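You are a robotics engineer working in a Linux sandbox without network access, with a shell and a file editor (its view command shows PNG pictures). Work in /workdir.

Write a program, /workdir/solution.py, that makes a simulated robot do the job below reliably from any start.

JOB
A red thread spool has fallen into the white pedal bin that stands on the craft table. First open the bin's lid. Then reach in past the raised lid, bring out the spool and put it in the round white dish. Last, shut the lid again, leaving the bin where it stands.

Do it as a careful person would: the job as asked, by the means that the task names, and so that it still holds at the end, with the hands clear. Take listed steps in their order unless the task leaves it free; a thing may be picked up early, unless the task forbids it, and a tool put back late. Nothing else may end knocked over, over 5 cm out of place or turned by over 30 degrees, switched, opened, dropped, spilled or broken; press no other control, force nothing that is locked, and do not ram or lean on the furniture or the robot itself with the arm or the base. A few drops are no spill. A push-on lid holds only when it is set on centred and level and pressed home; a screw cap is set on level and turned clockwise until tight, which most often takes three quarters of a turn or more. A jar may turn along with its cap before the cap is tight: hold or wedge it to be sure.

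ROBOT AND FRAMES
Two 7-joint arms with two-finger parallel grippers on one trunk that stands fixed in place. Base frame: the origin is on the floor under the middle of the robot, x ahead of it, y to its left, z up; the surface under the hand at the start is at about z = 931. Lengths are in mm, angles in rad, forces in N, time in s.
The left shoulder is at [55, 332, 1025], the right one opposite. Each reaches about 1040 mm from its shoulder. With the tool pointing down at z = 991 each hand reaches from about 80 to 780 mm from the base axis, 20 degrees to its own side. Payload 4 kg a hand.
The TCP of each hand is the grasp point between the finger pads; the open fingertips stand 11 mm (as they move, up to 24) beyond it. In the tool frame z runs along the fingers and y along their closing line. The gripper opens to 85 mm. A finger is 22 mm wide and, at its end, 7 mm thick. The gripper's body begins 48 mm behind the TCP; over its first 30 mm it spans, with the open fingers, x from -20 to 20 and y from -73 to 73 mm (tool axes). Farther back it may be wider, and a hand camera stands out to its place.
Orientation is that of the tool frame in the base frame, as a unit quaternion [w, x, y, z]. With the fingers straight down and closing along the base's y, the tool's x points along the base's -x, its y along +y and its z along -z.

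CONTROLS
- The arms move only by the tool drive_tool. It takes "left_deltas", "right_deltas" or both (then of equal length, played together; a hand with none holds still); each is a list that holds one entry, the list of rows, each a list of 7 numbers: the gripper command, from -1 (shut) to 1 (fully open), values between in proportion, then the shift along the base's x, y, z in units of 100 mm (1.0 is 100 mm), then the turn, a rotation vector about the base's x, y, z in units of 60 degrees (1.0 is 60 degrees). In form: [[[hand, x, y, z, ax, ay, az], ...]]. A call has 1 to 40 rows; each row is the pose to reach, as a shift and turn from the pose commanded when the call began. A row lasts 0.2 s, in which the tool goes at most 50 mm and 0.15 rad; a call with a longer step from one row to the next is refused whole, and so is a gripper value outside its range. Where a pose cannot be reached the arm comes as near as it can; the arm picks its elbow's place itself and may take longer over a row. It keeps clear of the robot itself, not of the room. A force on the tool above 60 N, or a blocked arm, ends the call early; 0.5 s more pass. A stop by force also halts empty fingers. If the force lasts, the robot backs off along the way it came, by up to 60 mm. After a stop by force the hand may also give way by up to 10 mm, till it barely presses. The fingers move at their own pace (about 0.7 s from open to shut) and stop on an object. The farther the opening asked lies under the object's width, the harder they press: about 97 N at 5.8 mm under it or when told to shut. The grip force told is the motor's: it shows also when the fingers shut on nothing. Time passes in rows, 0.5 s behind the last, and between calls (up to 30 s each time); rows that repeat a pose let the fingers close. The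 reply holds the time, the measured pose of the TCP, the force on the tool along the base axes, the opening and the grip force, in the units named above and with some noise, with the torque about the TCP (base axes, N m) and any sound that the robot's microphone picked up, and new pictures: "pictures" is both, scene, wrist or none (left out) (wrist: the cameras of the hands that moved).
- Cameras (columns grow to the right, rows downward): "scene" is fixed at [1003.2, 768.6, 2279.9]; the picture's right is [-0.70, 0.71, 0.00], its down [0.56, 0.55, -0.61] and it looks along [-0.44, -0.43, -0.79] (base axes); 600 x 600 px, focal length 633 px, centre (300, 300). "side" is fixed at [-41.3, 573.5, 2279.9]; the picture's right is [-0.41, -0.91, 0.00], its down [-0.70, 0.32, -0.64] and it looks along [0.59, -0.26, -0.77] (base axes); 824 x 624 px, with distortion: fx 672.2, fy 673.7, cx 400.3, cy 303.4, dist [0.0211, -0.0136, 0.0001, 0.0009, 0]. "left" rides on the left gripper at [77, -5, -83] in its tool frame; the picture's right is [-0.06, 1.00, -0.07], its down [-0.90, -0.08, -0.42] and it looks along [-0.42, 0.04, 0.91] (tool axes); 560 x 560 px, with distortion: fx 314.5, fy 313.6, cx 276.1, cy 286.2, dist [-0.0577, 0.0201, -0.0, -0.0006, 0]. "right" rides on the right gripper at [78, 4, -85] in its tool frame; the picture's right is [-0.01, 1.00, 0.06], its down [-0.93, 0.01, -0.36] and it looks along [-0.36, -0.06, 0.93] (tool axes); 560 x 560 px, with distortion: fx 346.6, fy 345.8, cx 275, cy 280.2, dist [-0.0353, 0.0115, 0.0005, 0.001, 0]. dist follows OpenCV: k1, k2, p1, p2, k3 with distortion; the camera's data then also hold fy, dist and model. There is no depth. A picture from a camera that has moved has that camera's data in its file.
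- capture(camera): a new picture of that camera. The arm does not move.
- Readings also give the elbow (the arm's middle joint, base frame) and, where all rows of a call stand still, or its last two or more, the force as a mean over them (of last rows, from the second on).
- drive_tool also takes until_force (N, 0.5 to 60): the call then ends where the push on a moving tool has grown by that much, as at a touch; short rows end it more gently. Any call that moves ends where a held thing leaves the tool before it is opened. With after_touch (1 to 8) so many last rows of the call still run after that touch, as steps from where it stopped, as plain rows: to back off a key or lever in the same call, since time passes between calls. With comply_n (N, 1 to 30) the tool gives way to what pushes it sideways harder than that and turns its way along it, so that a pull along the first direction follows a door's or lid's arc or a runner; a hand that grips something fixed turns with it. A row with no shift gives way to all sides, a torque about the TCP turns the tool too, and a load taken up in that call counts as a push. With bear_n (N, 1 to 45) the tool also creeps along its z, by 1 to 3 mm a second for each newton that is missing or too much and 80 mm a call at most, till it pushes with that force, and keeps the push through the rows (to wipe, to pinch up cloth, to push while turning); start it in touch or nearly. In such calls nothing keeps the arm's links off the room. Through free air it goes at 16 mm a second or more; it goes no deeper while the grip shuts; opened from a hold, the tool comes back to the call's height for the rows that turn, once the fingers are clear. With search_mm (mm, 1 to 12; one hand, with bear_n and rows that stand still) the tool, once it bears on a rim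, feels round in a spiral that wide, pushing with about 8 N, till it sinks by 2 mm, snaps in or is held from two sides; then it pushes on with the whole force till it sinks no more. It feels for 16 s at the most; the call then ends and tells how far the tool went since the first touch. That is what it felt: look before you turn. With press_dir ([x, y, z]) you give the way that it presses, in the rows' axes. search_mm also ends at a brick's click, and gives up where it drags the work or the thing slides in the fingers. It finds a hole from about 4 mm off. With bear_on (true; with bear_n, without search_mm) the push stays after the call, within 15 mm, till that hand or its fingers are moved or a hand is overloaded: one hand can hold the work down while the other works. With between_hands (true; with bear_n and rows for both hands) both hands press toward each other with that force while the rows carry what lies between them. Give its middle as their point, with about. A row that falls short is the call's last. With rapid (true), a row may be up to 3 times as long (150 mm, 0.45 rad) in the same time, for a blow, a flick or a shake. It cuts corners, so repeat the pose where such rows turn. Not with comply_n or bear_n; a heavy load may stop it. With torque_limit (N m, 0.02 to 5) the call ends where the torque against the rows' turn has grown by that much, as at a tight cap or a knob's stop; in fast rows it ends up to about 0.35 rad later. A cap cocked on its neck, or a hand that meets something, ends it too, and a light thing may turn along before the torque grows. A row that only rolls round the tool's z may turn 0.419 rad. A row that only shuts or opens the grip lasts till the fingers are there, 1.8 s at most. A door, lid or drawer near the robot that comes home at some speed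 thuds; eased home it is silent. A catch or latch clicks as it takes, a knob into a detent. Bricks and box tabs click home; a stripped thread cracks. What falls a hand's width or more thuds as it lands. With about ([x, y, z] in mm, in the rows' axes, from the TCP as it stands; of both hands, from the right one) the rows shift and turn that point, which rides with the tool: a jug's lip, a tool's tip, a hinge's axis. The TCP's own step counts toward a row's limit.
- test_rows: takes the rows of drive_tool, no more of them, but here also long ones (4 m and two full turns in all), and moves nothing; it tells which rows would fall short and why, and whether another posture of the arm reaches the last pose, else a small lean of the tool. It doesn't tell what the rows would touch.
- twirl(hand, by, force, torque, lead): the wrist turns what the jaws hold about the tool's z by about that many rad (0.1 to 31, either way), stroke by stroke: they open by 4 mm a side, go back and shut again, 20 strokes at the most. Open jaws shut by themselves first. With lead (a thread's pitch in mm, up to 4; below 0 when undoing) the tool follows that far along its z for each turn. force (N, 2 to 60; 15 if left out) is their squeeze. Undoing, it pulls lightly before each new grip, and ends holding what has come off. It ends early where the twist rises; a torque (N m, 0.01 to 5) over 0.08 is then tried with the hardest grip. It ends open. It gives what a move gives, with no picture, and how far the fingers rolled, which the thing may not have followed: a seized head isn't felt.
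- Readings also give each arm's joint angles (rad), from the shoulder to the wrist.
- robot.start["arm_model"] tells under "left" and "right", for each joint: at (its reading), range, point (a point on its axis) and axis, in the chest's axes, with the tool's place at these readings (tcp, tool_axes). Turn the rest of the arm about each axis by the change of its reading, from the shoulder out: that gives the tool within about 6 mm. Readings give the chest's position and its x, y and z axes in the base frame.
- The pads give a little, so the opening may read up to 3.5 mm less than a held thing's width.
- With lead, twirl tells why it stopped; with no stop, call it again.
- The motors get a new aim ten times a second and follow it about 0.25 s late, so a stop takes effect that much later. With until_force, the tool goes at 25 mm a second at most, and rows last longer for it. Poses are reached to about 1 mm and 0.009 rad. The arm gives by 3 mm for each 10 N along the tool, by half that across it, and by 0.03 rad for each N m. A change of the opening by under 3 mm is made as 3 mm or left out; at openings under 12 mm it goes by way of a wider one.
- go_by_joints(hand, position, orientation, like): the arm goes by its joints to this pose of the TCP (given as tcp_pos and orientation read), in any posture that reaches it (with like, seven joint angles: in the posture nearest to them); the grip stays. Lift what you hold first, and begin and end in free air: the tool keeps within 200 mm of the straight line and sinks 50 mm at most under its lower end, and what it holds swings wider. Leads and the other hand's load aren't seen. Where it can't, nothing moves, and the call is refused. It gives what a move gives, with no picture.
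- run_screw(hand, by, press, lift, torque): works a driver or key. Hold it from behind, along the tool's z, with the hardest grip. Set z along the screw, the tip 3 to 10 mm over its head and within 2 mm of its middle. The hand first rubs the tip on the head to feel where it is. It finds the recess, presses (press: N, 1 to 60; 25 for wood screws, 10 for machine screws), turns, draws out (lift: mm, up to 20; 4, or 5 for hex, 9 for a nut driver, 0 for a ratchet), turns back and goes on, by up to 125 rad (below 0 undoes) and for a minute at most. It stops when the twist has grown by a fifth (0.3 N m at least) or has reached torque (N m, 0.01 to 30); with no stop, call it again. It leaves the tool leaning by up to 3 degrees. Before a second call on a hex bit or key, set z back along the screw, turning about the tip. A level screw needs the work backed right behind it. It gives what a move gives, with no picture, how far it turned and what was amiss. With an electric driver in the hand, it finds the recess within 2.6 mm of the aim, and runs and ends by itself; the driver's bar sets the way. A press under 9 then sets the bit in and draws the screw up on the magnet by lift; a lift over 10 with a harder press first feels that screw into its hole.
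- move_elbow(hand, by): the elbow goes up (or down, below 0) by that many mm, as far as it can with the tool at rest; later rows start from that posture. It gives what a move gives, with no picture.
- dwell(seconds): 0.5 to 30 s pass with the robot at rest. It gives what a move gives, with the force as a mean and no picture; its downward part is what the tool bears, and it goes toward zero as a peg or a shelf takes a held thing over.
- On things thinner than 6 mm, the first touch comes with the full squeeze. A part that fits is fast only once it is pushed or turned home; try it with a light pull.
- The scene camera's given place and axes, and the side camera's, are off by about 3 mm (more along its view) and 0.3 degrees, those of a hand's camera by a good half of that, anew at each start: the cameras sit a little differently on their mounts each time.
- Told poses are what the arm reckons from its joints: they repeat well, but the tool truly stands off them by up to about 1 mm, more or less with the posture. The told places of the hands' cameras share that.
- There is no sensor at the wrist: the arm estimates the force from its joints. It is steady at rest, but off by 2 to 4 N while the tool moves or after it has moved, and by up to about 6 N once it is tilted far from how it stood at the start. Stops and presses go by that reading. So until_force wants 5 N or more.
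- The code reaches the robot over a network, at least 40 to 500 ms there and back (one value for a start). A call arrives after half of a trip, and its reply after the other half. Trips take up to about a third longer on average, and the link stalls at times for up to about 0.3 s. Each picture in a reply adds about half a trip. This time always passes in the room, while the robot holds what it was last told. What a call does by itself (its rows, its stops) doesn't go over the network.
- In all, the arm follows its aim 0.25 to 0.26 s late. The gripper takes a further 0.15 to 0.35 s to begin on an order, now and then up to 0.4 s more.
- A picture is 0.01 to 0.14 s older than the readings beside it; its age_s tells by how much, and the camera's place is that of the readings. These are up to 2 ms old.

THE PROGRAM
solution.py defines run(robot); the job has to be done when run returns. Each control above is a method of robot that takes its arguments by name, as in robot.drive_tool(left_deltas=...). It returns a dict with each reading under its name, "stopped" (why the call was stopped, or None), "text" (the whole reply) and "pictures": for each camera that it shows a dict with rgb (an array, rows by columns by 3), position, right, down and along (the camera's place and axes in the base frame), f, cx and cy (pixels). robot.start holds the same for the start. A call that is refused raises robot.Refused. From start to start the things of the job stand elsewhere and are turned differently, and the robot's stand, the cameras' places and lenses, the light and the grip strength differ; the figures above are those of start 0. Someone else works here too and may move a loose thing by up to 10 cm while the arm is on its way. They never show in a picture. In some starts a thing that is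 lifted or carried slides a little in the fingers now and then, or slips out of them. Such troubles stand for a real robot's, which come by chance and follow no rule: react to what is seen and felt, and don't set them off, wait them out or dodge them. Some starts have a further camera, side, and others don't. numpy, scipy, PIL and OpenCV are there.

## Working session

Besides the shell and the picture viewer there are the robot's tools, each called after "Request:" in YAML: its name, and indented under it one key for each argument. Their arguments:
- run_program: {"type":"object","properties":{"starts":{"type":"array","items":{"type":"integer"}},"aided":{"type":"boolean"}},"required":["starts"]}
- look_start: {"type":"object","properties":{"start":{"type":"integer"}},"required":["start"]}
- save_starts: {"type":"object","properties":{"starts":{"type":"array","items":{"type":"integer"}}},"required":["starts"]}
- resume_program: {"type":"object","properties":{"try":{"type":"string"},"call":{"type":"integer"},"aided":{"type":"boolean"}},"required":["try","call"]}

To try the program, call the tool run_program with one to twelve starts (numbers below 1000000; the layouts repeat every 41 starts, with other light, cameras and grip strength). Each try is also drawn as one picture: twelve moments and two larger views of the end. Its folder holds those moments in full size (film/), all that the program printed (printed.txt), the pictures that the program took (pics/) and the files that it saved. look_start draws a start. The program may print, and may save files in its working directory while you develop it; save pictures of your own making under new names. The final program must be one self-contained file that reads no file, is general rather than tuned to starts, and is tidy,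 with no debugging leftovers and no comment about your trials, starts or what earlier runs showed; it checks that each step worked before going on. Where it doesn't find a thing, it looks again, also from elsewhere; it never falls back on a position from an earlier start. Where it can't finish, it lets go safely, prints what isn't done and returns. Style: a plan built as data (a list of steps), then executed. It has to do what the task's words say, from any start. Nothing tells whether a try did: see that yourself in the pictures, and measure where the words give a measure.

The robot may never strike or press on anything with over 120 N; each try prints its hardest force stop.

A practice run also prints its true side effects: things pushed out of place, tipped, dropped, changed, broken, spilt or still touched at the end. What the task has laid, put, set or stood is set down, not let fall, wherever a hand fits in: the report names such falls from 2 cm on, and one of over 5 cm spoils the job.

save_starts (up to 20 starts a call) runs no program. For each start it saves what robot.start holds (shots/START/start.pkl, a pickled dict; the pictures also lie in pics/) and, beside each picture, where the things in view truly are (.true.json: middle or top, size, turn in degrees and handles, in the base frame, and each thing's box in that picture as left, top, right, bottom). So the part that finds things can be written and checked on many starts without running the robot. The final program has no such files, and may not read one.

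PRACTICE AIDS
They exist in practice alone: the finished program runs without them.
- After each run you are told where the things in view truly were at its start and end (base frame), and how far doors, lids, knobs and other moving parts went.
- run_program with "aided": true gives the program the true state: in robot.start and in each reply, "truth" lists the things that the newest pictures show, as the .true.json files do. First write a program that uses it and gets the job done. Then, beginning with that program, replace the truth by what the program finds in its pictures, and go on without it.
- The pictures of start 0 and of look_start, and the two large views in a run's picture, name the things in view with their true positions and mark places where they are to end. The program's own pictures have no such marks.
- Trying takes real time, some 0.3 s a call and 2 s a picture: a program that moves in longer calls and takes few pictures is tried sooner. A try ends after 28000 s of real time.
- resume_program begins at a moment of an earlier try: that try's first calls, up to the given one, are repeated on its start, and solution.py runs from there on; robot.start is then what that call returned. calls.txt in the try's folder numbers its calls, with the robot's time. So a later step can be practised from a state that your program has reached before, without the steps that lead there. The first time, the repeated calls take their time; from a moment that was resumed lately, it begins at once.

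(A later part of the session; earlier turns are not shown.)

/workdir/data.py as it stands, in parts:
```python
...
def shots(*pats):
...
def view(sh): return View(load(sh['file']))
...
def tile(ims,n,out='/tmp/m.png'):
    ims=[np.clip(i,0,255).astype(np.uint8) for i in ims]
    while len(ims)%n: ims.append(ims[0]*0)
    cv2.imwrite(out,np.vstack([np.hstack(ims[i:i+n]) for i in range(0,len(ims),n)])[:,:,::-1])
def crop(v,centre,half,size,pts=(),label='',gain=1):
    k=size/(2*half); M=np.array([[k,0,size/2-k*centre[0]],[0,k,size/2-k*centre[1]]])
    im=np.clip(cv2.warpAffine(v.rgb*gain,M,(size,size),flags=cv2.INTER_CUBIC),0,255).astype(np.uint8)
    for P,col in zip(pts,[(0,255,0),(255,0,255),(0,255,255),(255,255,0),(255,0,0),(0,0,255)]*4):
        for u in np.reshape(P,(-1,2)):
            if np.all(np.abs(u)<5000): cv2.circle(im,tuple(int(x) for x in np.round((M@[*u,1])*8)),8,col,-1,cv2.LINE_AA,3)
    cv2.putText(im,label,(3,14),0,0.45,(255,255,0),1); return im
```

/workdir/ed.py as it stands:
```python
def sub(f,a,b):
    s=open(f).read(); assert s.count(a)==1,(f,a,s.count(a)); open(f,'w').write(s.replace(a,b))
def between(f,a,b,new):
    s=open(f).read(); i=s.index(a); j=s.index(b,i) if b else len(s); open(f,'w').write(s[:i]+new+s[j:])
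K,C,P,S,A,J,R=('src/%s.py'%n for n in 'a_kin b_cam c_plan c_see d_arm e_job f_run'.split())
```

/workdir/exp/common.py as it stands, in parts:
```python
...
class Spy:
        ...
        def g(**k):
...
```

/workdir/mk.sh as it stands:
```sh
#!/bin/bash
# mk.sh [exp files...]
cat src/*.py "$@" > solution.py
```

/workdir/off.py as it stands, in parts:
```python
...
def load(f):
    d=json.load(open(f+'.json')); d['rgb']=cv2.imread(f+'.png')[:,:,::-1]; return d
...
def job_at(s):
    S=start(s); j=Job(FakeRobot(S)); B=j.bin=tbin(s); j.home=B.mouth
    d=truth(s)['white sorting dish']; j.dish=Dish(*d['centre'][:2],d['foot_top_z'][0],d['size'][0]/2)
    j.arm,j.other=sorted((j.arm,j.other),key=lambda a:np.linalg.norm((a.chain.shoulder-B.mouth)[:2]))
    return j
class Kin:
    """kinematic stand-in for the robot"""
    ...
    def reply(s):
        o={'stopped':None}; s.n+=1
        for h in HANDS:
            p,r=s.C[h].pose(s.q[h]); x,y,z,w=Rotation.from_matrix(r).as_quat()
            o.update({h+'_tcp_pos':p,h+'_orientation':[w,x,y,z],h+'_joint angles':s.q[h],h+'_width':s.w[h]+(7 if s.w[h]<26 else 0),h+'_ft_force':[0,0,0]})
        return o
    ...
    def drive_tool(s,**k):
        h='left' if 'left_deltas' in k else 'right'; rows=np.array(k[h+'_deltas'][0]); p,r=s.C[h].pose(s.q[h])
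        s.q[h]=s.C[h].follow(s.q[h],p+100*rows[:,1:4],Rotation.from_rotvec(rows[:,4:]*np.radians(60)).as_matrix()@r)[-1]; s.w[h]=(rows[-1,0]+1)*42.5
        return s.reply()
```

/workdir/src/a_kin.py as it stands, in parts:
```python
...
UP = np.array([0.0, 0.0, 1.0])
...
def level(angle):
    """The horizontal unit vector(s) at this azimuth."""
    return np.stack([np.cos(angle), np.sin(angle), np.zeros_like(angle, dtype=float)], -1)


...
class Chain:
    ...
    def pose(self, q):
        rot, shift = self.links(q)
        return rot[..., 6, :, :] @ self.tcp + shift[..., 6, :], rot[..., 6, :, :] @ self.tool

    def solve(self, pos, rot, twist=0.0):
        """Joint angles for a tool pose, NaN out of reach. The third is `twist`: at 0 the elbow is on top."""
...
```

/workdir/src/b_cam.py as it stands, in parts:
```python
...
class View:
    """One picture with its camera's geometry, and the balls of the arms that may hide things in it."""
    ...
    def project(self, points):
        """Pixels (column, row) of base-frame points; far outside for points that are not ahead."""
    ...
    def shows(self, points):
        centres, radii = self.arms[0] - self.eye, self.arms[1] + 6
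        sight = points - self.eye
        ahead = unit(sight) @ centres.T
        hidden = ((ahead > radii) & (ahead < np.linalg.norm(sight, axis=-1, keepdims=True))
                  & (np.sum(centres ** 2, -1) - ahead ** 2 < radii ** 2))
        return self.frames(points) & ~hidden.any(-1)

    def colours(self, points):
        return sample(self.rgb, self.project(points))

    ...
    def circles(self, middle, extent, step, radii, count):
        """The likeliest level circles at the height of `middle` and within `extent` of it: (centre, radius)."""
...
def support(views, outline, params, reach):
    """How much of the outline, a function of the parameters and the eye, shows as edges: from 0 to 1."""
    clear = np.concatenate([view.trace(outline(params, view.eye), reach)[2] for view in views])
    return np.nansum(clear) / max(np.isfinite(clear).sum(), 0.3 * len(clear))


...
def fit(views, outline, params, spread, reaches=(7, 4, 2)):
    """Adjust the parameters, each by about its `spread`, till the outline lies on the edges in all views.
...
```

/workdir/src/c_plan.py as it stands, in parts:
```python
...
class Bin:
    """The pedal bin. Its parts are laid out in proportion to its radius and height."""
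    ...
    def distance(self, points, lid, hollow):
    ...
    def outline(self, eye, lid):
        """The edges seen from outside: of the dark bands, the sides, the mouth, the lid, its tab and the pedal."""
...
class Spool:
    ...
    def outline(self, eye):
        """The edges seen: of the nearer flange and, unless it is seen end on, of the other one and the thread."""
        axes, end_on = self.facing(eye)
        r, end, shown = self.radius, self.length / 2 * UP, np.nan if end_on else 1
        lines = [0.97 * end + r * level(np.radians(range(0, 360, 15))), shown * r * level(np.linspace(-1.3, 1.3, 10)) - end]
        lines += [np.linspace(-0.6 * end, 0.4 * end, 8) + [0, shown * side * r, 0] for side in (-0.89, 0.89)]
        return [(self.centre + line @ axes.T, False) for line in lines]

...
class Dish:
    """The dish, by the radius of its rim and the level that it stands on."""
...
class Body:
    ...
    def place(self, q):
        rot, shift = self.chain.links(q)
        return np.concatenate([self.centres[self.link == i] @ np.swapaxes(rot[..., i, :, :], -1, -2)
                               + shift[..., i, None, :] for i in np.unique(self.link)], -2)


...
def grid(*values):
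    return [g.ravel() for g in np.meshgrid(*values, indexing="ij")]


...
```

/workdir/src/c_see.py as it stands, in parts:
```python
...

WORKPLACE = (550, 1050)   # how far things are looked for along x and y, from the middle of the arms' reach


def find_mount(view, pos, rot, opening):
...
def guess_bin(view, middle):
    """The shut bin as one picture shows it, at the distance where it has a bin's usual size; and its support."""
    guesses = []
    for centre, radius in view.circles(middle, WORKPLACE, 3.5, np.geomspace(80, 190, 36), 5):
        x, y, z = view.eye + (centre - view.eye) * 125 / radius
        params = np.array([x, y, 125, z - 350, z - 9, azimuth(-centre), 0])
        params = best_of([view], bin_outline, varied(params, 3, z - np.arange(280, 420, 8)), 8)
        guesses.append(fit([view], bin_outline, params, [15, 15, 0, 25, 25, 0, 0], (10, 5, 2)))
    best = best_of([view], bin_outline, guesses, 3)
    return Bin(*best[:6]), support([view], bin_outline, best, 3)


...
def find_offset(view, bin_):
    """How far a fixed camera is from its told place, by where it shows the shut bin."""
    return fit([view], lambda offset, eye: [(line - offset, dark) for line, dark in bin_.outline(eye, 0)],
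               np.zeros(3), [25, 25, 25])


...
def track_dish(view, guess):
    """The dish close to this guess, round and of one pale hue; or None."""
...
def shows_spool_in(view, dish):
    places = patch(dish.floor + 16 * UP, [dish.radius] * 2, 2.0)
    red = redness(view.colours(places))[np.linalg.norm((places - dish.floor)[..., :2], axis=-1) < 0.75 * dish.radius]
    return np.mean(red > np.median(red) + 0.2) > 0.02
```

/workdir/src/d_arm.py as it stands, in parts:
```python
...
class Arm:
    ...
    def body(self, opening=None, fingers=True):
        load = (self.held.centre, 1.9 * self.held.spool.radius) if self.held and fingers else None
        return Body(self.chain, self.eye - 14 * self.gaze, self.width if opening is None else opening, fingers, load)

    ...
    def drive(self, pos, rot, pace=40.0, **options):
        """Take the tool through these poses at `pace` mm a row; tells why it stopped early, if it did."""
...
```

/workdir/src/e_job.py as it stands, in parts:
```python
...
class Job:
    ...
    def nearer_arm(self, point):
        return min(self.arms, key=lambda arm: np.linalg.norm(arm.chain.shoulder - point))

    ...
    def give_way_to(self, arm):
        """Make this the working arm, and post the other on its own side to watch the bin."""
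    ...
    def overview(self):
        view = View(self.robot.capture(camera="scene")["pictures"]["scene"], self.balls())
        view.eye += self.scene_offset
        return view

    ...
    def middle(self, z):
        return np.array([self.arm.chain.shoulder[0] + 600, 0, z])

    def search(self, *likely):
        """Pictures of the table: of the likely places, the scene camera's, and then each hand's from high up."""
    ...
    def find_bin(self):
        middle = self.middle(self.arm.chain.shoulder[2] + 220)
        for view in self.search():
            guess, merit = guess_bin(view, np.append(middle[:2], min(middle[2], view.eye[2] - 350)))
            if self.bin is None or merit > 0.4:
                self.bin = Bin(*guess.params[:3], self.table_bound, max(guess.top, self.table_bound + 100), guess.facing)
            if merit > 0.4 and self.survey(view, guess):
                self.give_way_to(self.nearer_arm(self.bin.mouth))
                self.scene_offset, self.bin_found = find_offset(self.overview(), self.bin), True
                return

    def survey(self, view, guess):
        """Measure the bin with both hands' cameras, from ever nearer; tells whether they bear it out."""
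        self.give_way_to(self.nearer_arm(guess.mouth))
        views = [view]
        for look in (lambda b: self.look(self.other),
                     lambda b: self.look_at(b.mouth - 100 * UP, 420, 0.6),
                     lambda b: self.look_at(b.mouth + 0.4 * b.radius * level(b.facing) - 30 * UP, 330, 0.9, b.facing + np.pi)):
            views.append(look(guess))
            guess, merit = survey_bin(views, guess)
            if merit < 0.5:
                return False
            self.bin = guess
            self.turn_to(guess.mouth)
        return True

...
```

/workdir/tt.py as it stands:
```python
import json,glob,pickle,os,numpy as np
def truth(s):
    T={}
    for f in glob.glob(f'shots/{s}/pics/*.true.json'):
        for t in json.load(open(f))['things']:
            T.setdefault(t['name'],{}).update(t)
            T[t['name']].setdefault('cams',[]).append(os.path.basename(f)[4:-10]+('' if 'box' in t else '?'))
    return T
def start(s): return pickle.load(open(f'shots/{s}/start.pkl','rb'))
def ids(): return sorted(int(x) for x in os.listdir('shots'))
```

Request:
run_program:
  starts: [165,167,180,168]
  aided: true

```text
start 165: the program ran to its end; ended at 56 s after 18 calls; force stops 0; side effects: none; picture: runs/035_start165/film.png
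truly, at the start (base frame, mm): pedal bin lid middle [624.0, 270.0, 1217.0], turned to -0.0 degrees (shut 0.0, open 94.0); white sorting dish middle [945.0, 64.0, 866.0], turned -95.0 degrees; pedal middle [493.0, 173.0, 886.0], turned to 0.0 degrees (shut 0.0, open 6.0); pedal bin middle [625.0, 271.0, 1023.0], turned -53.0 degrees
truly, at the end (base frame, mm): pedal bin lid middle [624.0, 270.0, 1217.0], turned to -0.0 degrees (shut 0.0, open 94.0); white sorting dish middle [945.0, 64.0, 866.0], turned -95.0 degrees; foam-taped card layer middle [804.0, -420.0, 848.0], turned -99.0 degrees; clear piercing ruler middle [804.0, -431.0, 850.0], turned -170.0 degrees; blue thread bobbin middle [901.0, -227.0, 849.0], turned -134.0 degrees; white twine middle [914.0, -315.0, 849.0]; pink thread bobbin middle [926.0, -235.0, 850.0], turned -80.0 degrees; hello stamp middle [635.0, -627.0, 859.0], turned -99.0 degrees; thanks stamp middle [698.0, -623.0, 859.0], turned -92.0 degrees; egg-shaped blending sponge middle [896.0, -122.0, 868.0]; grey thread bobbin middle [950.0, -225.0, 849.0], turned -128.0 degrees; black ink pad lid middle [796.0, -620.0, 862.0], turned -107.0 degrees; black ink pad middle [796.0, -620.0, 855.0], turned -107.0 degrees; small square card middle [913.0, -104.0, 848.0], turned -121.0 degrees
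truly, parts that move: pedal bin lid turns from 0 (shut) to 94 (open) degrees: -0 at the start, -0 to -0 on the way, -0 at the end; pedal turns from 0 (shut) to 6 (open) degrees: 0 at the start, 0 to 0 on the way, 0 at the end
[ 624.57  271.89  137.04  846.07 1198.2    -2.5 ] [ 786.18 -600.37  847.07] 44.89233072796163
The job is done.

start 167: the program ran to its end; ended at 72 s after 19 calls; force stops 0; side effects: none; picture: runs/035_start167/film.png
truly, at the start (base frame, mm): pedal bin lid middle [654.0, -133.0, 1155.0], turned to -0.0 degrees (shut 0.0, open 94.0); white sorting dish middle [746.0, -447.0, 814.0], turned 8.0 degrees; pedal middle [531.0, -218.0, 835.0], turned to 0.0 degrees (shut 0.0, open 6.0); pedal bin middle [654.0, -133.0, 967.0], turned -56.0 degrees
truly, at the end (base frame, mm): pedal bin lid middle [654.0, -133.0, 1155.0], turned to -0.0 degrees (shut 0.0, open 94.0); white sorting dish middle [746.0, -447.0, 814.0], turned 8.0 degrees; egg-shaped blending sponge middle [620.0, -589.0, 817.0]; small square card middle [643.0, -586.0, 798.0], turned -159.0 degrees; brown craft sheet middle [722.0, -550.0, 798.0], turned -136.0 degrees; blue thread bobbin middle [564.0, -667.0, 799.0], turned -172.0 degrees; grey thread bobbin middle [600.0, -694.0, 799.0], turned -166.0 degrees; clear table mat middle [754.0, -600.0, 797.0], turned -133.0 degrees; white twine middle [498.0, -692.0, 800.0]; black word cut-out middle [687.0, -694.0, 799.0], turned -134.0 degrees; white word cut-out middle [631.0, -732.0, 798.0], turned -150.0 degrees; pink flowered swatch middle [771.0, -657.0, 799.0], turned -89.0 degrees; grey checked swatch middle [747.0, -687.0, 799.0], turned -153.0 degrees; lilac flowered swatch middle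 [801.0, -628.0, 799.0], turned -150.0 degrees; pedal middle [531.0, -218.0, 835.0], turned to 0.0 degrees (shut 0.0, open 6.0); large square card middle [844.0, -534.0, 798.0], turned -135.0 degrees
truly, parts that move: pedal bin lid turns from 0 (shut) to 94 (open) degrees: -0 at the start, -0 to -0 on the way, -0 at the end; pedal turns from 0 (shut) to 6 (open) degrees: 0 at the start, 0 to 0 on the way, 0 at the end
[ 654.61 -132.36  125.04  797.66 1136.65   -2.54] [ 745.35 -447.69  798.66] 49.127698048675555
The job is done.

start 180: the program ran to its end; ended at 67 s after 23 calls; force stops 0; side effects: clear mat was pushed out of place; bin was pushed out of place; embossed panel was pushed out of place; sponge was pushed out of place; picture: runs/035_start180/film.png
truly, at the start (base frame, mm): pedal bin lid middle [380.0, 656.0, 1332.0], turned to -0.0 degrees (shut 0.0, open 94.0); white sorting dish middle [832.0, 361.0, 956.0], turned -80.0 degrees; pedal bin middle [380.0, 657.0, 1125.0], turned -23.0 degrees; pedal middle [317.0, 510.0, 980.0], turned to -0.0 degrees (shut 0.0, open 6.0); hello stamp middle [557.0, -241.0, 951.0], turned -88.0 degrees; brown powdered gift tag middle [578.0, -300.0, 938.0], turned -83.0 degrees; grey powdered gift tag middle [587.0, -353.0, 938.0], turned -87.0 degrees; thanks stamp middle [619.0, -225.0, 951.0], turned -81.0 degrees; watercolour card middle [721.0, -314.0, 938.0], turned -85.0 degrees; heat tool switch middle [695.0, -530.0, 984.0], turned to -12.0 degrees (shut -12.0, open 12.0); black ink pad lid middle [717.0, -205.0, 953.0], turned -96.0 degrees; black ink pad middle [717.0, -205.0, 947.0], turned -96.0 degrees; black fine-liner pen middle [470.0, 905.0, 943.0], turned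 -106.0 degrees; embossing heat tool middle [715.0, -528.0, 962.0], turned -175.0 degrees
truly, at the end (base frame, mm): pedal bin lid middle [594.0, 555.0, 1332.0], turned to -0.0 degrees (shut 0.0, open 94.0); white sorting dish middle [926.0, 344.0, 956.0], turned -90.0 degrees; egg-shaped blending sponge middle [815.0, 319.0, 960.0]; pedal middle [676.0, 419.0, 980.0], turned to -0.0 degrees (shut 0.0, open 6.0); small square card middle [834.0, 335.0, 939.0], turned -121.0 degrees; blue thread bobbin middle [822.0, 209.0, 940.0], turned -133.0 degrees; pink thread bobbin middle [849.0, 200.0, 941.0], turned -79.0 degrees; grey thread bobbin middle [872.0, 211.0, 941.0], turned -128.0 degrees; white twine middle [839.0, 159.0, 942.0]; brown craft sheet middle [874.0, 422.0, 939.0], turned 84.0 degrees; black word cut-out middle [946.0, 271.0, 940.0], turned -96.0 degrees; white word cut-out middle [925.0, 198.0, 939.0], turned -111.0 degrees; clear table mat middle [945.0, 396.0, 938.0], turned -96.0 degrees; grey checked swatch middle [992.0, 319.0, 940.0], turned -115.0 degrees; pedal bin middle [593.0, 556.0, 1125.0], turned 31.0 degrees; lilac flowered swatch middle [996.0, 276.0, 940.0], turned -78.0 degrees
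truly, parts that move: pedal bin lid turns from 0 (shut) to 94 (open) degrees: -0 at the start, -0 to -0 on the way, -0 at the end; pedal turns from 0 (shut) to 6 (open) degrees: -0 at the start, -0 to -0 on the way, -0 at the end; heat tool switch turns from -12 (shut) to 12 (open) degrees: -12 at the start, -12 to -12 on the way, -12 at the end
[ 592.94  555.03  133.51  939.16 1312.34   -1.02] [925.22 344.   940.16] 54.000547996440226
The job is done.

start 168: the program ran to its end; ended at 61 s after 23 calls; force stops 0; side effects: none; picture: runs/035_start168/film.png
truly, at the start (base frame, mm): pedal bin lid middle [667.0, 104.0, 1338.0], turned to -0.0 degrees (shut 0.0, open 94.0); white sorting dish middle [915.0, -142.0, 983.0], turned -22.0 degrees; pedal bin middle [667.0, 105.0, 1142.0], turned -31.0 degrees; pedal middle [589.0, -23.0, 1004.0], turned to -0.0 degrees (shut 0.0, open 6.0)
truly, at the end (base frame, mm): pedal bin lid middle [667.0, 104.0, 1338.0], turned to -0.0 degrees (shut 0.0, open 94.0); white sorting dish middle [915.0, -142.0, 983.0], turned -22.0 degrees; pedal middle [589.0, -23.0, 1004.0], turned to -0.0 degrees (shut 0.0, open 6.0); egg-shaped blending sponge middle [955.0, -280.0, 986.0]; pedal bin middle [667.0, 105.0, 1142.0], turned -31.0 degrees; small square card middle [972.0, -262.0, 966.0], turned -120.0 degrees; brown craft sheet middle [1007.0, -176.0, 965.0], turned -94.0 degrees; blue thread bobbin middle [962.0, -385.0, 967.0], turned -132.0 degrees; pink thread bobbin middle [988.0, -393.0, 967.0], turned -79.0 degrees; white twine middle [917.0, -455.0, 967.0]; clear table mat middle [1075.0, -198.0, 964.0], turned -94.0 degrees; grey thread bobbin middle [1011.0, -382.0, 967.0], turned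 -126.0 degrees; black word cut-out middle [1085.0, -322.0, 966.0], turned -94.0 degrees; large square card middle [1105.0, -79.0, 966.0], turned -96.0 degrees; white word cut-out middle [1063.0, -392.0, 966.0], turned -110.0 degrees; pink flowered swatch middle [1129.0, -233.0, 967.0], turned -49.0 degrees
truly, parts that move: pedal bin lid turns from 0 (shut) to 94 (open) degrees: -0 at the start, -0 to -0 on the way, -0 at the end; pedal turns from 0 (shut) to 6 (open) degrees: -0 at the start, -0 to -0 on the way, -0 at the end
[ 667.43  106.63  125.04  967.35 1320.37   -2.11] [ 914.1  -140.24  968.35] 55.89077224786959
The job is done.
```

```bash
cd /workdir; sed -E 's/ w [0-9.]+//' runs/035_start180/log.txt | cut -c1-150; cat > /tmp/b.py <<'E'
import sys; sys.path.insert(0,'/workdir')
from data import *
ims=[]
for sh in shots('035_start165'):
    if 'find_dish' in sh['tag'] and sh['cam']!='scene':
        v=view(sh); d=Dish(786.18,-600.37,847.07,44.9)
        ims.append(crop(v,(280,280),280,400,[v.project(d.outline(v.eye)[0][0])],'165 '+sh['file'][-9:]))
for sh in shots('035_start180')[:6]:
    if sh['cam']!='scene':
        v=view(sh); g,m=guess_bin(v,np.array([655,0,min(1245,v.eye[2]-350)])); print(sh['file'],sh['tag'],g.params,m)
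        ims.append(crop(v,(280,280),280,400,[v.project(np.concatenate([l for l,_ in g.outline(v.eye,0)]))],'180 '+sh['file'][-9:]))
tile(ims,4)
E
python3 /tmp/b.py
```

```text
1 capture scene find_bin/search/over
2 go_by l  t 8.0 [ 432.  164. 1386.] F [-1.9, -1.0, 2.4] q [ 0.41 -0.06 -0.    0.98 -0.    1.59  0.  ]  
3 capture left find_bin/search/look_at
4 go_by l  t 12.4 [ 433.  493. 1386.] F [-1.1, -2.5, 1.5] q [-0.32 -0.06  0.09  0.98 -0.    1.59  0.  ]  
5 capture left find_bin/search/look_at
6 go_by l  t 23.1 [ 450.  418. 1235.] F [-1.0, -4.4, 2.2] q [-1.01 -0.04  0.08  2.35 -1.66  1.47  2.83]  
7 capture scene find_bin/search/over
8 go_by r  t 30.8 [ 296. -114. 1346.] F [1.5, 1.9, 3.3] q [-0.01 -0.1   0.22  1.63 -1.18  1.9   1.76]  
9 go_by r  t 32.9 [ 398. -181. 1426.] F [1.6, 1.6, 2.7] q [-0.48  0.03  0.02  1.63 -1.57  1.91  1.66]  
10 capture right find_bin/survey
11 go_by l  t 37.8 [ 294.  515. 1351.] F [-0.1, -1.6, -1.9] q [-1.73 -0.37  0.06  1.71 -1.11  1.75  1.87]  
12 capture left find_bin/survey/look_at
13 go_by l  t 46.5 [ 414.  472. 1302.] F [-2.3, -1.0, -0.8] q [-0.18  0.08 -0.01  1.    0.27  1.84 -0.2 ]  
14 go_by l  t 49.6 [ 523.  387. 1380.] F [-1.4, -0.8, -1.5] q [ 0.34  0.25 -0.01  0.76  0.79  1.83 -0.94]  
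15 go_by l  t 50.9 [ 534.  373. 1391.] F [-2.5, -1.9, -0.3] q [ 0.39  0.27 -0.01  0.73  0.85  1.82 -1.03]  
16 capture left find_bin/survey/look_at
17 go_by r  t 54.3 [ 407. -187. 1383.] F [3.5, 1.4, 3.2] q [-0.5   0.04  0.02  1.76 -1.53  1.87  1.8 ]  
18 capture scene find_bin/over
19 capture scene find_dish/search/over
20 go_by l  t 61.2 [ 386.  185. 1396.] F [-0.7, 0.2, -0.4] q [ 0.38 -0.15 -0.02  1.01 -0.02  1.65  0.01]  
21 capture left find_dish/search/look_at
22 go_by l  t 66.1 [ 749.  307. 1140.] F [-1.6, -1.5, 0.2] q [ 0.13  0.43  0.01  1.25  0.28  0.76 -0.44]  
23 capture left find_dish/look_at
runs/035_start180/pics/004_left find_bin/search/look_at [600.4  553.81 125.   676.08 953.73  -2.49] 0.28703615160396706
runs/035_start180/pics/006_left find_bin/search/look_at [ 339.58  450.18  125.    934.5  1197.38   -2.18] 0.14922004619349125
runs/035_start180/pics/013_right find_bin/survey [1160.61 1095.01  125.    680.15  936.73   -2.54] 0.3273318806372001
runs/035_start180/pics/016_left find_bin/survey/look_at [ 428.04  325.18  125.    958.16 1189.62   -2.67] 0.32724702403727174
```

View /tmp/m.png

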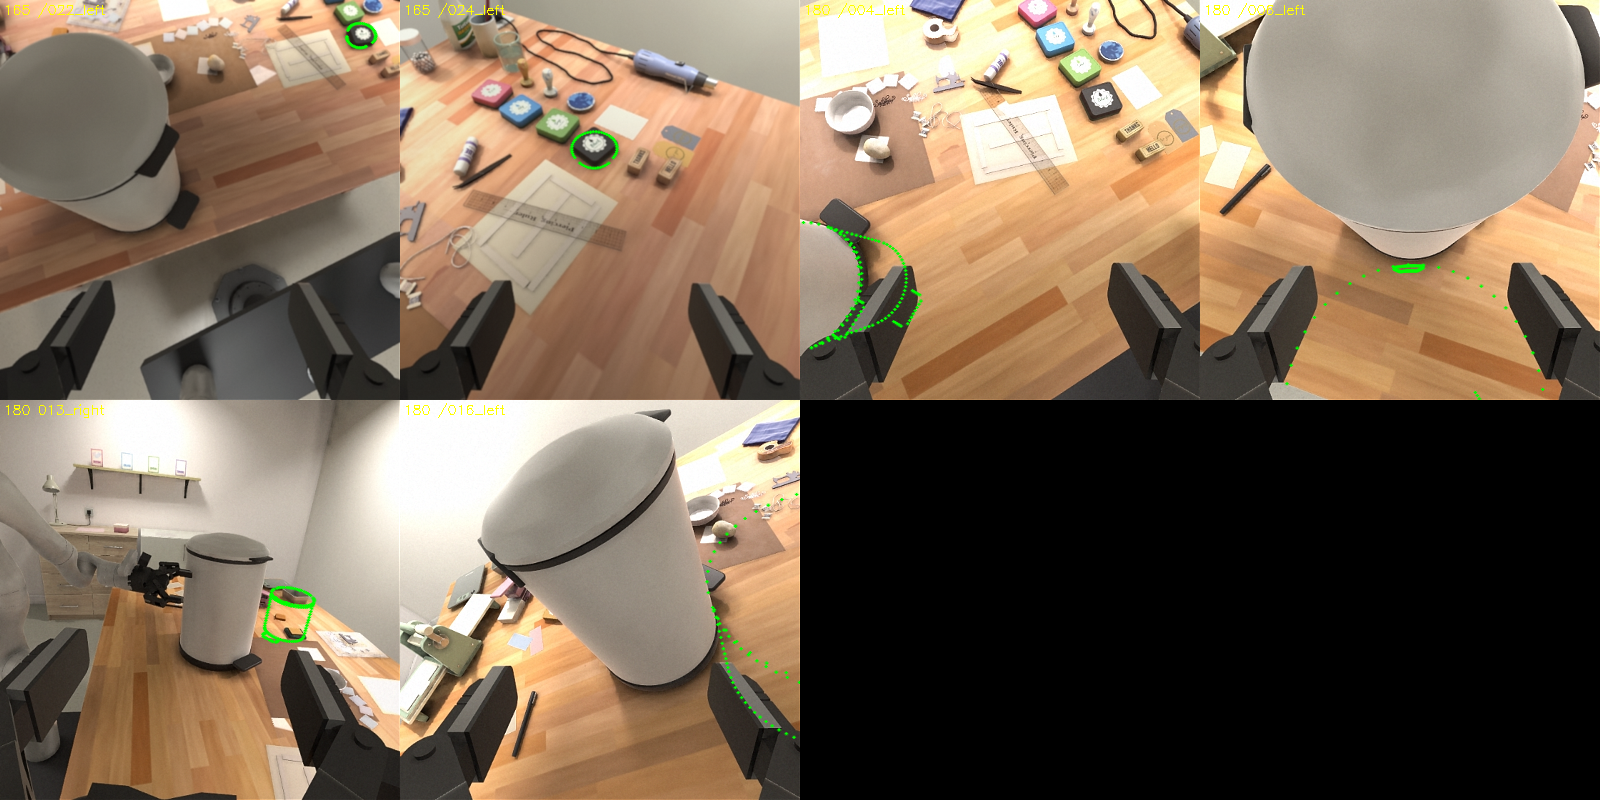

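```bash
cd /workdir && python3 - <<'E'
from ed import *
sub(J,'''            if self.bin is None or merit > 0.4:
                self.bin = Bin(*guess.params[:3], self.table_bound, max(guess.top, self.table_bound + 100), guess.facing)
            if merit > 0.4 and self.survey(view, guess):
                self.give_way_to(self.nearer_arm(self.bin.mouth))
                self.scene_offset, self.bin_found = find_offset(self.overview(), self.bin), True
                return
''','''            if merit > 0.4 and self.survey(view, guess):
                self.give_way_to(self.nearer_arm(self.bin.mouth))
                self.scene_offset, self.bin_found = find_offset(self.overview(), self.bin), True
                return
            if self.bin is None:
                self.rise()

    def rise(self):
        """With no bin in sight, lift the hands above a bin's height and take all below that level as filled."""
        top = self.table_bound + 260
        for arm in self.arms:
            arm.drive([arm.pos + 110 * UP, np.append((arm.pos + arm.chain.shoulder)[:2] / 2, top + 100)], arm.rot, until_force=10)
        self.bin = Bin(*self.middle(top)[:2], BIN_RADIUS, top, top + 1, 0)
''')
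sub(J,'''        self.give_way_to(self.nearer_arm(guess.mouth))
        views = [view]
''','''        self.bin = Bin(*guess.params[:3], self.table_bound, max(guess.top, self.table_bound + 100), guess.facing)
        self.give_way_to(self.nearer_arm(guess.mouth))
        views = [view]
''')
sub(S,'''from the middle of the arms' reach
''','''from the middle of the arms' reach
BIN_RADIUS = 125.0        # of a pedal bin of the usual size
''')
sub(S,"* 125 / radius","* BIN_RADIUS / radius")
sub(S,"[x, y, 125, z - 350","[x, y, BIN_RADIUS, z - 350")
E
cat > /tmp/blind.py <<'E'
import sys; sys.path.insert(0,'/workdir')
from off import *
class K(Kin):
    def note(s,h,qs):
        a=[a for a in j.arms if a.name==h][0]; b=a.body(); s.gap=min(s.gap,(B.distance(b.place(qs),0,False)-b.radii).min())
    def go_by_joints(s,hand,like,**k): s.note(hand,np.linspace(s.q[hand],like,20)); return Kin.go_by_joints(s,hand,like)
    def drive_tool(s,**k):
        h='left' if 'left_deltas' in k else 'right'; rows=np.array(k[h+'_deltas'][0]); p,r=s.C[h].pose(s.q[h])
        qs=s.C[h].solve(p+100*rows[:,1:4],r); qs=qs[np.isfinite(qs).all(1)]; s.note(h,qs); s.q[h]=qs[-1]; return s.reply()
for s in range(30):
    j=job_at(s); B=j.bin; j.bin=None; j.robot=K(start(s)); j.robot.gap=999
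    for a in j.arms: a.robot=j.robot
    n=[0]; j.overview=lambda:'s'; j.look=lambda arm=None:'h'
    j.rise(); g0=j.robot.gap; out=''
    try:
        for v in j.search(): out+=v
    except Failed as e: out+=str(e)
    print(s,int(B.foot),int(B.top),int(j.bin.top),'gap',int(g0),int(j.robot.gap),out)
E
time python3 /tmp/blind.py
cat > /tmp/db.py <<'E'
import sys; sys.path.insert(0,'/workdir')
from data import *
def ratio(v,dish):
    around, out = grid(np.radians(range(0, 360, 10)), (0.4, 0.65, 0.9))
    places = dish.rim + dish.radius * out[:, None] * level(around)
    if v.shows(places).sum()<5: return None
    c = (v.colours(places)[v.shows(places)] + 5).mean(-1)
    return np.percentile(c,25)/np.median(v.rgb.mean(-1))
R=[]
for sh in shots('02[789]*','033*'):
    if any(t in sh['tag'] for t in('find_dish','check_dish')) or sh['tag'].endswith('put_spool') or (sh['cam']=='scene' and sh['tag']=='find_bin/search'):
        v=view(sh); d=truth(sh['s']%41)['white sorting dish']; D=track_dish(v,Dish(*d['centre'][:2],d['foot_top_z'][0],d['size'][0]/2))
        if D and ratio(v,D): R.append((round(ratio(v,D),2),sh['s'],sh['tag'][-20:]))
R.sort(); print(len(R),R[:8],R[len(R)//2])
for f in ('022','024'): print(ratio(View(load(f'runs/035_start165/pics/{f}_left')),Dish(786.18,-600.37,847.07,44.9)))
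E
python3 /tmp/db.py
```

```text
0 931 1309 1290 gap 177 109 shhshs
1 847 1199 1289 gap 80 80 shhshhs
2 874 1216 1289 gap 76 76 shhshhs
3 797 1137 1290 gap 157 157 shhshhs
4 964 1319 1290 gap 199 154 shhshhs
5 781 1080 1290 gap 120 120 shhshhs
6 811 1144 1290 gap 114 114 shshhs
7 871 1216 1290 gap 74 74 shhshhs
8 858 1208 1289 gap 58 58 shshhs
9 788 1086 1290 gap 158 158 shshhs
10 872 1215 1290 gap 59 59 shhshhs
11 940 1300 1290 gap 33 33 shhshs
12 810 1131 1290 gap 132 132 shhshhs
13 997 1359 1290 gap 81 79 sshs
14 784 1093 1289 gap 182 182 sshhs
15 810 1139 1290 gap 47 47 shhshhs
16 938 1312 1290 gap 17 17 sshs
17 876 1241 1290 gap 72 72 shhshhs
18 855 1203 1290 gap 209 209 shhshhs
19 950 1295 1290 gap 89 89 shhshhs
20 930 1304 1290 gap 231 97 shhshhs
21 971 1358 1290 gap 190 52 shhshhs
22 906 1282 1290 gap 156 156 shhshhs
23 852 1180 1290 gap 31 31 shhshhs
24 972 1343 1290 gap 158 140 shhshs
25 771 1074 1289 gap 185 185 shhshs
26 1007 1376 1290 gap 201 99 shhshhs
27 776 1071 1290 gap 159 159 shhshhs
28 780 1105 1289 gap 116 116 shhss
29 783 1098 1290 gap 300 292 sshhs
149 [(np.float32(0.38), 46, 'put_spool'), (np.float32(0.48), 42, 'put_spool'), (np.float32(0.54), 168, 'put_spool'), (np.float32(0.61), 68, 'put_spool'), (np.float32(0.66), 56, 'put_spool'), (np.float32(0.66), 60, 'put_spool'), (np.float32(0.66), 66, 'put_spool'), (np.float32(0.68), 183, 'put_spool')] (np.float32(1.01), 54, 'find_dish/look_at')
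0.7313382
0.4739741
real	0m40.365s
user	0m36.710s
sys	0m3.539s
```

```bash
cd /workdir; sed -i 's|return np.percentile(c,25)/np.median(v.rgb.mean(-1))|return float(np.percentile(c,20)/np.percentile(c,90))|; s|R.sort(); print(len(R),R\[:8\],R\[len(R)//2\])|R.sort(); print(len(R),R[:6],[r for r in R if r[2]!="put_spool"][:8],R[len(R)//2])|' /tmp/db.py && python3 /tmp/db.py; python3 - <<'E'
import sys; sys.path.insert(0,'/workdir')
from data import *
d=Dish(786.18,-600.37,847.07,44.9)
for f in ('022','024'):
    v=View(load(f'runs/035_start165/pics/{f}_left')); D=track_dish(v,d); print(D and [round(support([v],dish_outline,np.append(D.foot,D.radius),r),2) for r in (4,2,1.2)])
R=[]
for sh in shots('02[789]*','033*'):
    if any(t in sh['tag'] for t in('find_dish','check_dish')) or sh['tag'].endswith('put_spool') or (sh['cam']=='scene' and sh['tag']=='find_bin/search'):
        v=view(sh); d=truth(sh['s']%41)['white sorting dish']; D=track_dish(v,Dish(*d['centre'][:2],d['foot_top_z'][0],d['size'][0]/2))
        if D: R.append((round(float(support([v],dish_outline,np.append(D.foot,D.radius),2)),2),sh['s'],sh['tag'][-20:]))
R.sort(); print(R[:10])
E
```

```text
149 [(0.28, 168, 'put_spool'), (0.29, 46, 'put_spool'), (0.3, 42, 'put_spool'), (0.38, 26, 'put_spool'), (0.39, 56, 'put_spool'), (0.4, 60, 'put_spool')] [(0.44, 57, 'find_bin/search'), (0.48, 22, 'l/check_dish/look_at'), (0.5, 18, 'l/check_dish/look_at'), (0.5, 49, 'l/check_dish/look_at'), (0.5, 57, 'l/check_dish/look_at'), (0.51, 54, 'l/check_dish/look_at'), (0.53, 70, 'l/check_dish/look_at'), (0.54, 43, 'l/check_dish/look_at')] (0.61, 68, 'l/check_dish/look_at')
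0.29817166924476624
0.2755966782569885
[np.float64(0.86), np.float64(0.67), np.float64(0.41)]
[np.float64(0.8), np.float64(0.6), np.float64(0.44)]
[(0.58, 21, 'find_bin/search'), (0.59, 65, 'find_bin/search'), (0.63, 44, 'find_bin/search'), (0.63, 186, 'find_bin/search'), (0.64, 22, 'put_spool'), (0.66, 48, 'put_spool'), (0.66, 53, 'find_bin/search'), (0.66, 68, 'find_bin/search'), (0.67, 66, 'find_bin/search'), (0.68, 0, 'find_bin/search')]
```

```bash
cd /workdir && python3 - <<'E'
from ed import *
between(S,"def track_dish(","def shows_spool_in(",'''def track_dish(view, guess, evenness=0.0):
    """The dish close to this guess: round, of one pale hue, and with its shades at least that even; or None."""
    params = fit([view], dish_outline, np.append(guess.foot, guess.radius), [6, 6, 0, 3], (12, 6, 3))
    dish = Dish(*params)
    around, out = grid(np.radians(range(0, 360, 10)), (0.4, 0.65, 0.9))
    places = dish.rim + dish.radius * out[:, None] * level(around)
    colours = view.colours(places)[view.shows(places)] + 5
    if len(colours) < 5 or support([view], dish_outline, params, 4) < 0.7:
        return None
    hues = colours / colours.sum(-1, keepdims=True)
    hue, (shade, light) = np.median(hues, 0), np.percentile(colours.mean(-1), (20, 90))
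    pale = np.ptp(hue) < 0.25 and np.percentile(np.abs(hues - hue).sum(-1), 70) < 0.06
    return dish if pale and shade > evenness * light else None


def find_dish(view, middle, extent):
    """The dish that stands on the level of `middle`, within `extent` of it; or None."""
    rims = view.circles(middle + 34 * UP, extent, 2.0, np.arange(42, 73, 2.0), 4)
    return next(filter(None, (track_dish(view, Dish(*centre - 34 * UP, radius), 0.36) for centre, radius in rims)), None)


''')
E
cat > /tmp/fp.py <<'E'
import sys; sys.path.insert(0,'/workdir')
from data import *
ims=[]; n=0
L=[sh for sh in shots('028*','029*','033*','035*') if (sh['cam']=='scene' and sh['tag']=='find_bin/search') or 'find_dish' in sh['tag'] and sh['cam']!='scene']+[sh for sh in shots('033_start186','034_start192') if 'search/look_at' in sh['tag']][::3]
for sh in L:
    if sh['run']=='035_start180': continue
    v=view(sh); d=truth(sh['s']%41)['white sorting dish']; m=np.array([655,0,d['foot_top_z'][0]]); n+=1
    for k,(c,r) in enumerate(v.circles(m+34*UP,WORKPLACE,2.0,np.arange(42,73,2.),6)):
        D=track_dish(v,Dish(*c-34*UP,r),0.36)
        if D and np.hypot(*(D.foot-d['centre'])[:2])>25:
            ims.append(crop(v,v.project(D.rim),60,200,[v.project(D.outline(v.eye)[0][0])[::3]],f"{sh['s']} {sh['cam']} #{k} r{D.radius:.0f}"))
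print(n,len(ims))
tile(ims[:24] or [np.zeros((20,20,3))],8)
E
time python3 /tmp/fp.py
```

```text
85 12
real	1m11.119s
user	1m7.635s
sys	0m3.581s
```

View /tmp/m.png

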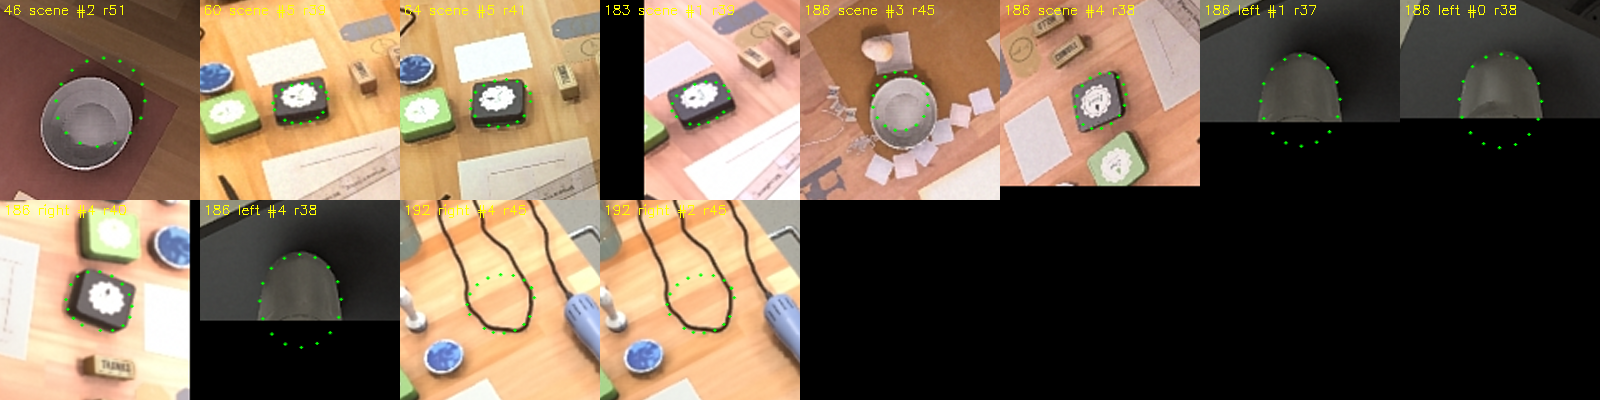

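```bash
cd /workdir && python3 - <<'E'
import sys; sys.path.insert(0,'/workdir')
from data import *
R=[]
for sh in shots('02[6789]*','03[0134]*'):
    if any(t in sh['tag'] for t in('find_dish/look','check_dish')):
        v=view(sh); d=truth(sh['s']%41)['white sorting dish']; D=find_dish(v,np.append(d['centre'][:2],d['foot_top_z'][0]),(190,190))
        if D: R.append((round(float(support([v],dish_outline,np.append(D.foot,D.radius),2)),2),sh['s'],sh['tag'][-20:],round(D.radius),round(np.hypot(*(D.foot-d['centre'])[:2]))))
        else: print('none',sh['run'],sh['tag'])
R.sort(); print(len(R),R[:8],min(r[3] for r in R),max(r[4] for r in R))
E
```

```text
126 [(0.68, 183, 'find_dish/look_at', 62, 1), (0.71, 168, 'l/check_dish/look_at', 58, 2), (0.73, 19, 'find_dish/look_at', 62, 2), (0.74, 19, 'de/find_dish/look_at', 62, 2), (0.78, 87, 'find_dish/look_at', 51, 2), (0.78, 168, 'find_dish/look_at', 57, 3), (0.8, 183, 'l/check_dish/look_at', 63, 2), (0.83, 87, 'l/check_dish/look_at', 51, 2)] 48 10
```

```bash
cd /workdir && python3 - <<'E'
from ed import *
sub(S,'''if len(colours) < 5 or support(''','''if len(colours) < 5 or dish.radius < DISH_RADII[0] or support(''')
sub(S,'''np.arange(42, 73, 2.0), 4)''','''DISH_RADII, 4)''')
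sub(S,'''of the usual size
''','''of the usual size
DISH_RADII = np.arange(42, 73, 2.0)
''')
E
./mk.sh exp/common.py exp/blind.py && python3 -c "import solution"
```

```text
(no output)
```

Request:
run_program:
  starts: [165,180]
  aided: true

```text
start 165: the program ran to its end; ended at 101 s after 26 calls; force stops 0; side effects: none; picture: runs/036_start165/film.png
truly, at the start (base frame, mm): pedal bin lid middle [624.0, 270.0, 1217.0], turned to -0.0 degrees (shut 0.0, open 94.0); white sorting dish middle [945.0, 64.0, 866.0], turned -95.0 degrees; pedal middle [493.0, 173.0, 886.0], turned to 0.0 degrees (shut 0.0, open 6.0); pedal bin middle [625.0, 271.0, 1023.0], turned -53.0 degrees
truly, at the end (base frame, mm): pedal bin lid middle [624.0, 270.0, 1217.0], turned to -0.0 degrees (shut 0.0, open 94.0); white sorting dish middle [945.0, 64.0, 866.0], turned -95.0 degrees; egg-shaped blending sponge middle [896.0, -122.0, 868.0]; brown craft sheet middle [945.0, -24.0, 848.0], turned -95.0 degrees; small square card middle [913.0, -104.0, 848.0], turned -121.0 degrees; clear table mat middle [1018.0, -41.0, 847.0], turned -95.0 degrees; blue thread bobbin middle [901.0, -227.0, 849.0], turned -134.0 degrees; pink thread bobbin middle [926.0, -235.0, 850.0], turned -80.0 degrees; grey thread bobbin middle [950.0, -225.0, 849.0], turned -128.0 degrees; pedal bin middle [625.0, 271.0, 1023.0], turned -53.0 degrees; large square card middle [1050.0, 77.0, 848.0], turned -97.0 degrees; black word cut-out middle [1025.0, -166.0, 848.0], turned -96.0 degrees; lilac flowered swatch middle [1077.0, -33.0, 849.0], turned -112.0 degrees; pink flowered swatch middle [1071.0, -78.0, 849.0], turned -50.0 degrees; grey checked swatch middle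 [1070.0, -120.0, 849.0], turned -114.0 degrees; white word cut-out middle [1002.0, -236.0, 848.0], turned -112.0 degrees
truly, parts that move: pedal bin lid turns from 0 (shut) to 94 (open) degrees: -0 at the start, -0 to -0 on the way, -0 at the end; pedal turns from 0 (shut) to 6 (open) degrees: 0 at the start, 0 to 0 on the way, 0 at the end
[ 624.64  271.79  136.82  846.32 1198.42   -2.5 ] [947.7   65.26 847.32] 57.8878599358419
The job is done.

start 180: the program ran to its end; ended at 68 s after 22 calls; force stops 0; side effects: none; picture: runs/036_start180/film.png
truly, at the start (base frame, mm): pedal bin lid middle [380.0, 656.0, 1332.0], turned to -0.0 degrees (shut 0.0, open 94.0); white sorting dish middle [832.0, 361.0, 956.0], turned -80.0 degrees; pedal bin middle [380.0, 657.0, 1125.0], turned -23.0 degrees; pedal middle [317.0, 510.0, 980.0], turned to -0.0 degrees (shut 0.0, open 6.0); hello stamp middle [557.0, -241.0, 951.0], turned -88.0 degrees; brown powdered gift tag middle [578.0, -300.0, 938.0], turned -83.0 degrees; grey powdered gift tag middle [587.0, -353.0, 938.0], turned -87.0 degrees; thanks stamp middle [619.0, -225.0, 951.0], turned -81.0 degrees; watercolour card middle [721.0, -314.0, 938.0], turned -85.0 degrees; heat tool switch middle [695.0, -530.0, 984.0], turned to -12.0 degrees (shut -12.0, open 12.0); black ink pad lid middle [717.0, -205.0, 953.0], turned -96.0 degrees; black ink pad middle [717.0, -205.0, 947.0], turned -96.0 degrees; black fine-liner pen middle [470.0, 905.0, 943.0], turned -106.0 degrees; embossing heat tool middle [715.0, -528.0, 962.0], turned -175.0 degrees
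truly, at the end (base frame, mm): pedal bin lid middle [408.0, 643.0, 1332.0], turned to -0.0 degrees (shut 0.0, open 94.0); white sorting dish middle [832.0, 361.0, 956.0], turned -80.0 degrees; egg-shaped blending sponge middle [727.0, 315.0, 960.0]; small square card middle [741.0, 336.0, 939.0], turned -110.0 degrees; brown craft sheet middle [762.0, 429.0, 939.0], turned 95.0 degrees; blue thread bobbin middle [751.0, 210.0, 940.0], turned -123.0 degrees; pink thread bobbin middle [778.0, 207.0, 941.0], turned -70.0 degrees; grey thread bobbin middle [799.0, 221.0, 941.0], turned -117.0 degrees; clear table mat middle [835.0, 418.0, 938.0], turned -85.0 degrees; black word cut-out middle [864.0, 294.0, 940.0], turned -85.0 degrees; white twine middle [775.0, 164.0, 942.0]; white word cut-out middle [854.0, 219.0, 939.0], turned -101.0 degrees; pink flowered swatch middle [895.0, 391.0, 940.0], turned -40.0 degrees; grey checked swatch middle [902.0, 349.0, 940.0], turned -104.0 degrees; lilac flowered swatch middle [893.0, 437.0, 940.0], turned -102.0 degrees; lilac flowered swatch middle [913.0, 306.0, 940.0], turned -68.0 degrees
truly, parts that move: pedal bin lid turns from 0 (shut) to 94 (open) degrees: -0 at the start, -0 to -0 on the way, -0 at the end; pedal turns from 0 (shut) to 6 (open) degrees: -0 at the start, -0 to -0 on the way, -0 at the end; heat tool switch turns from -12 (shut) to 12 (open) degrees: -12 at the start, -12 to -12 on the way, -12 at the end
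[ 408.28  644.28  133.85  939.5  1312.15   -1.84] [830.9  361.49 940.5 ] 53.99737363330038
The job is done.
```

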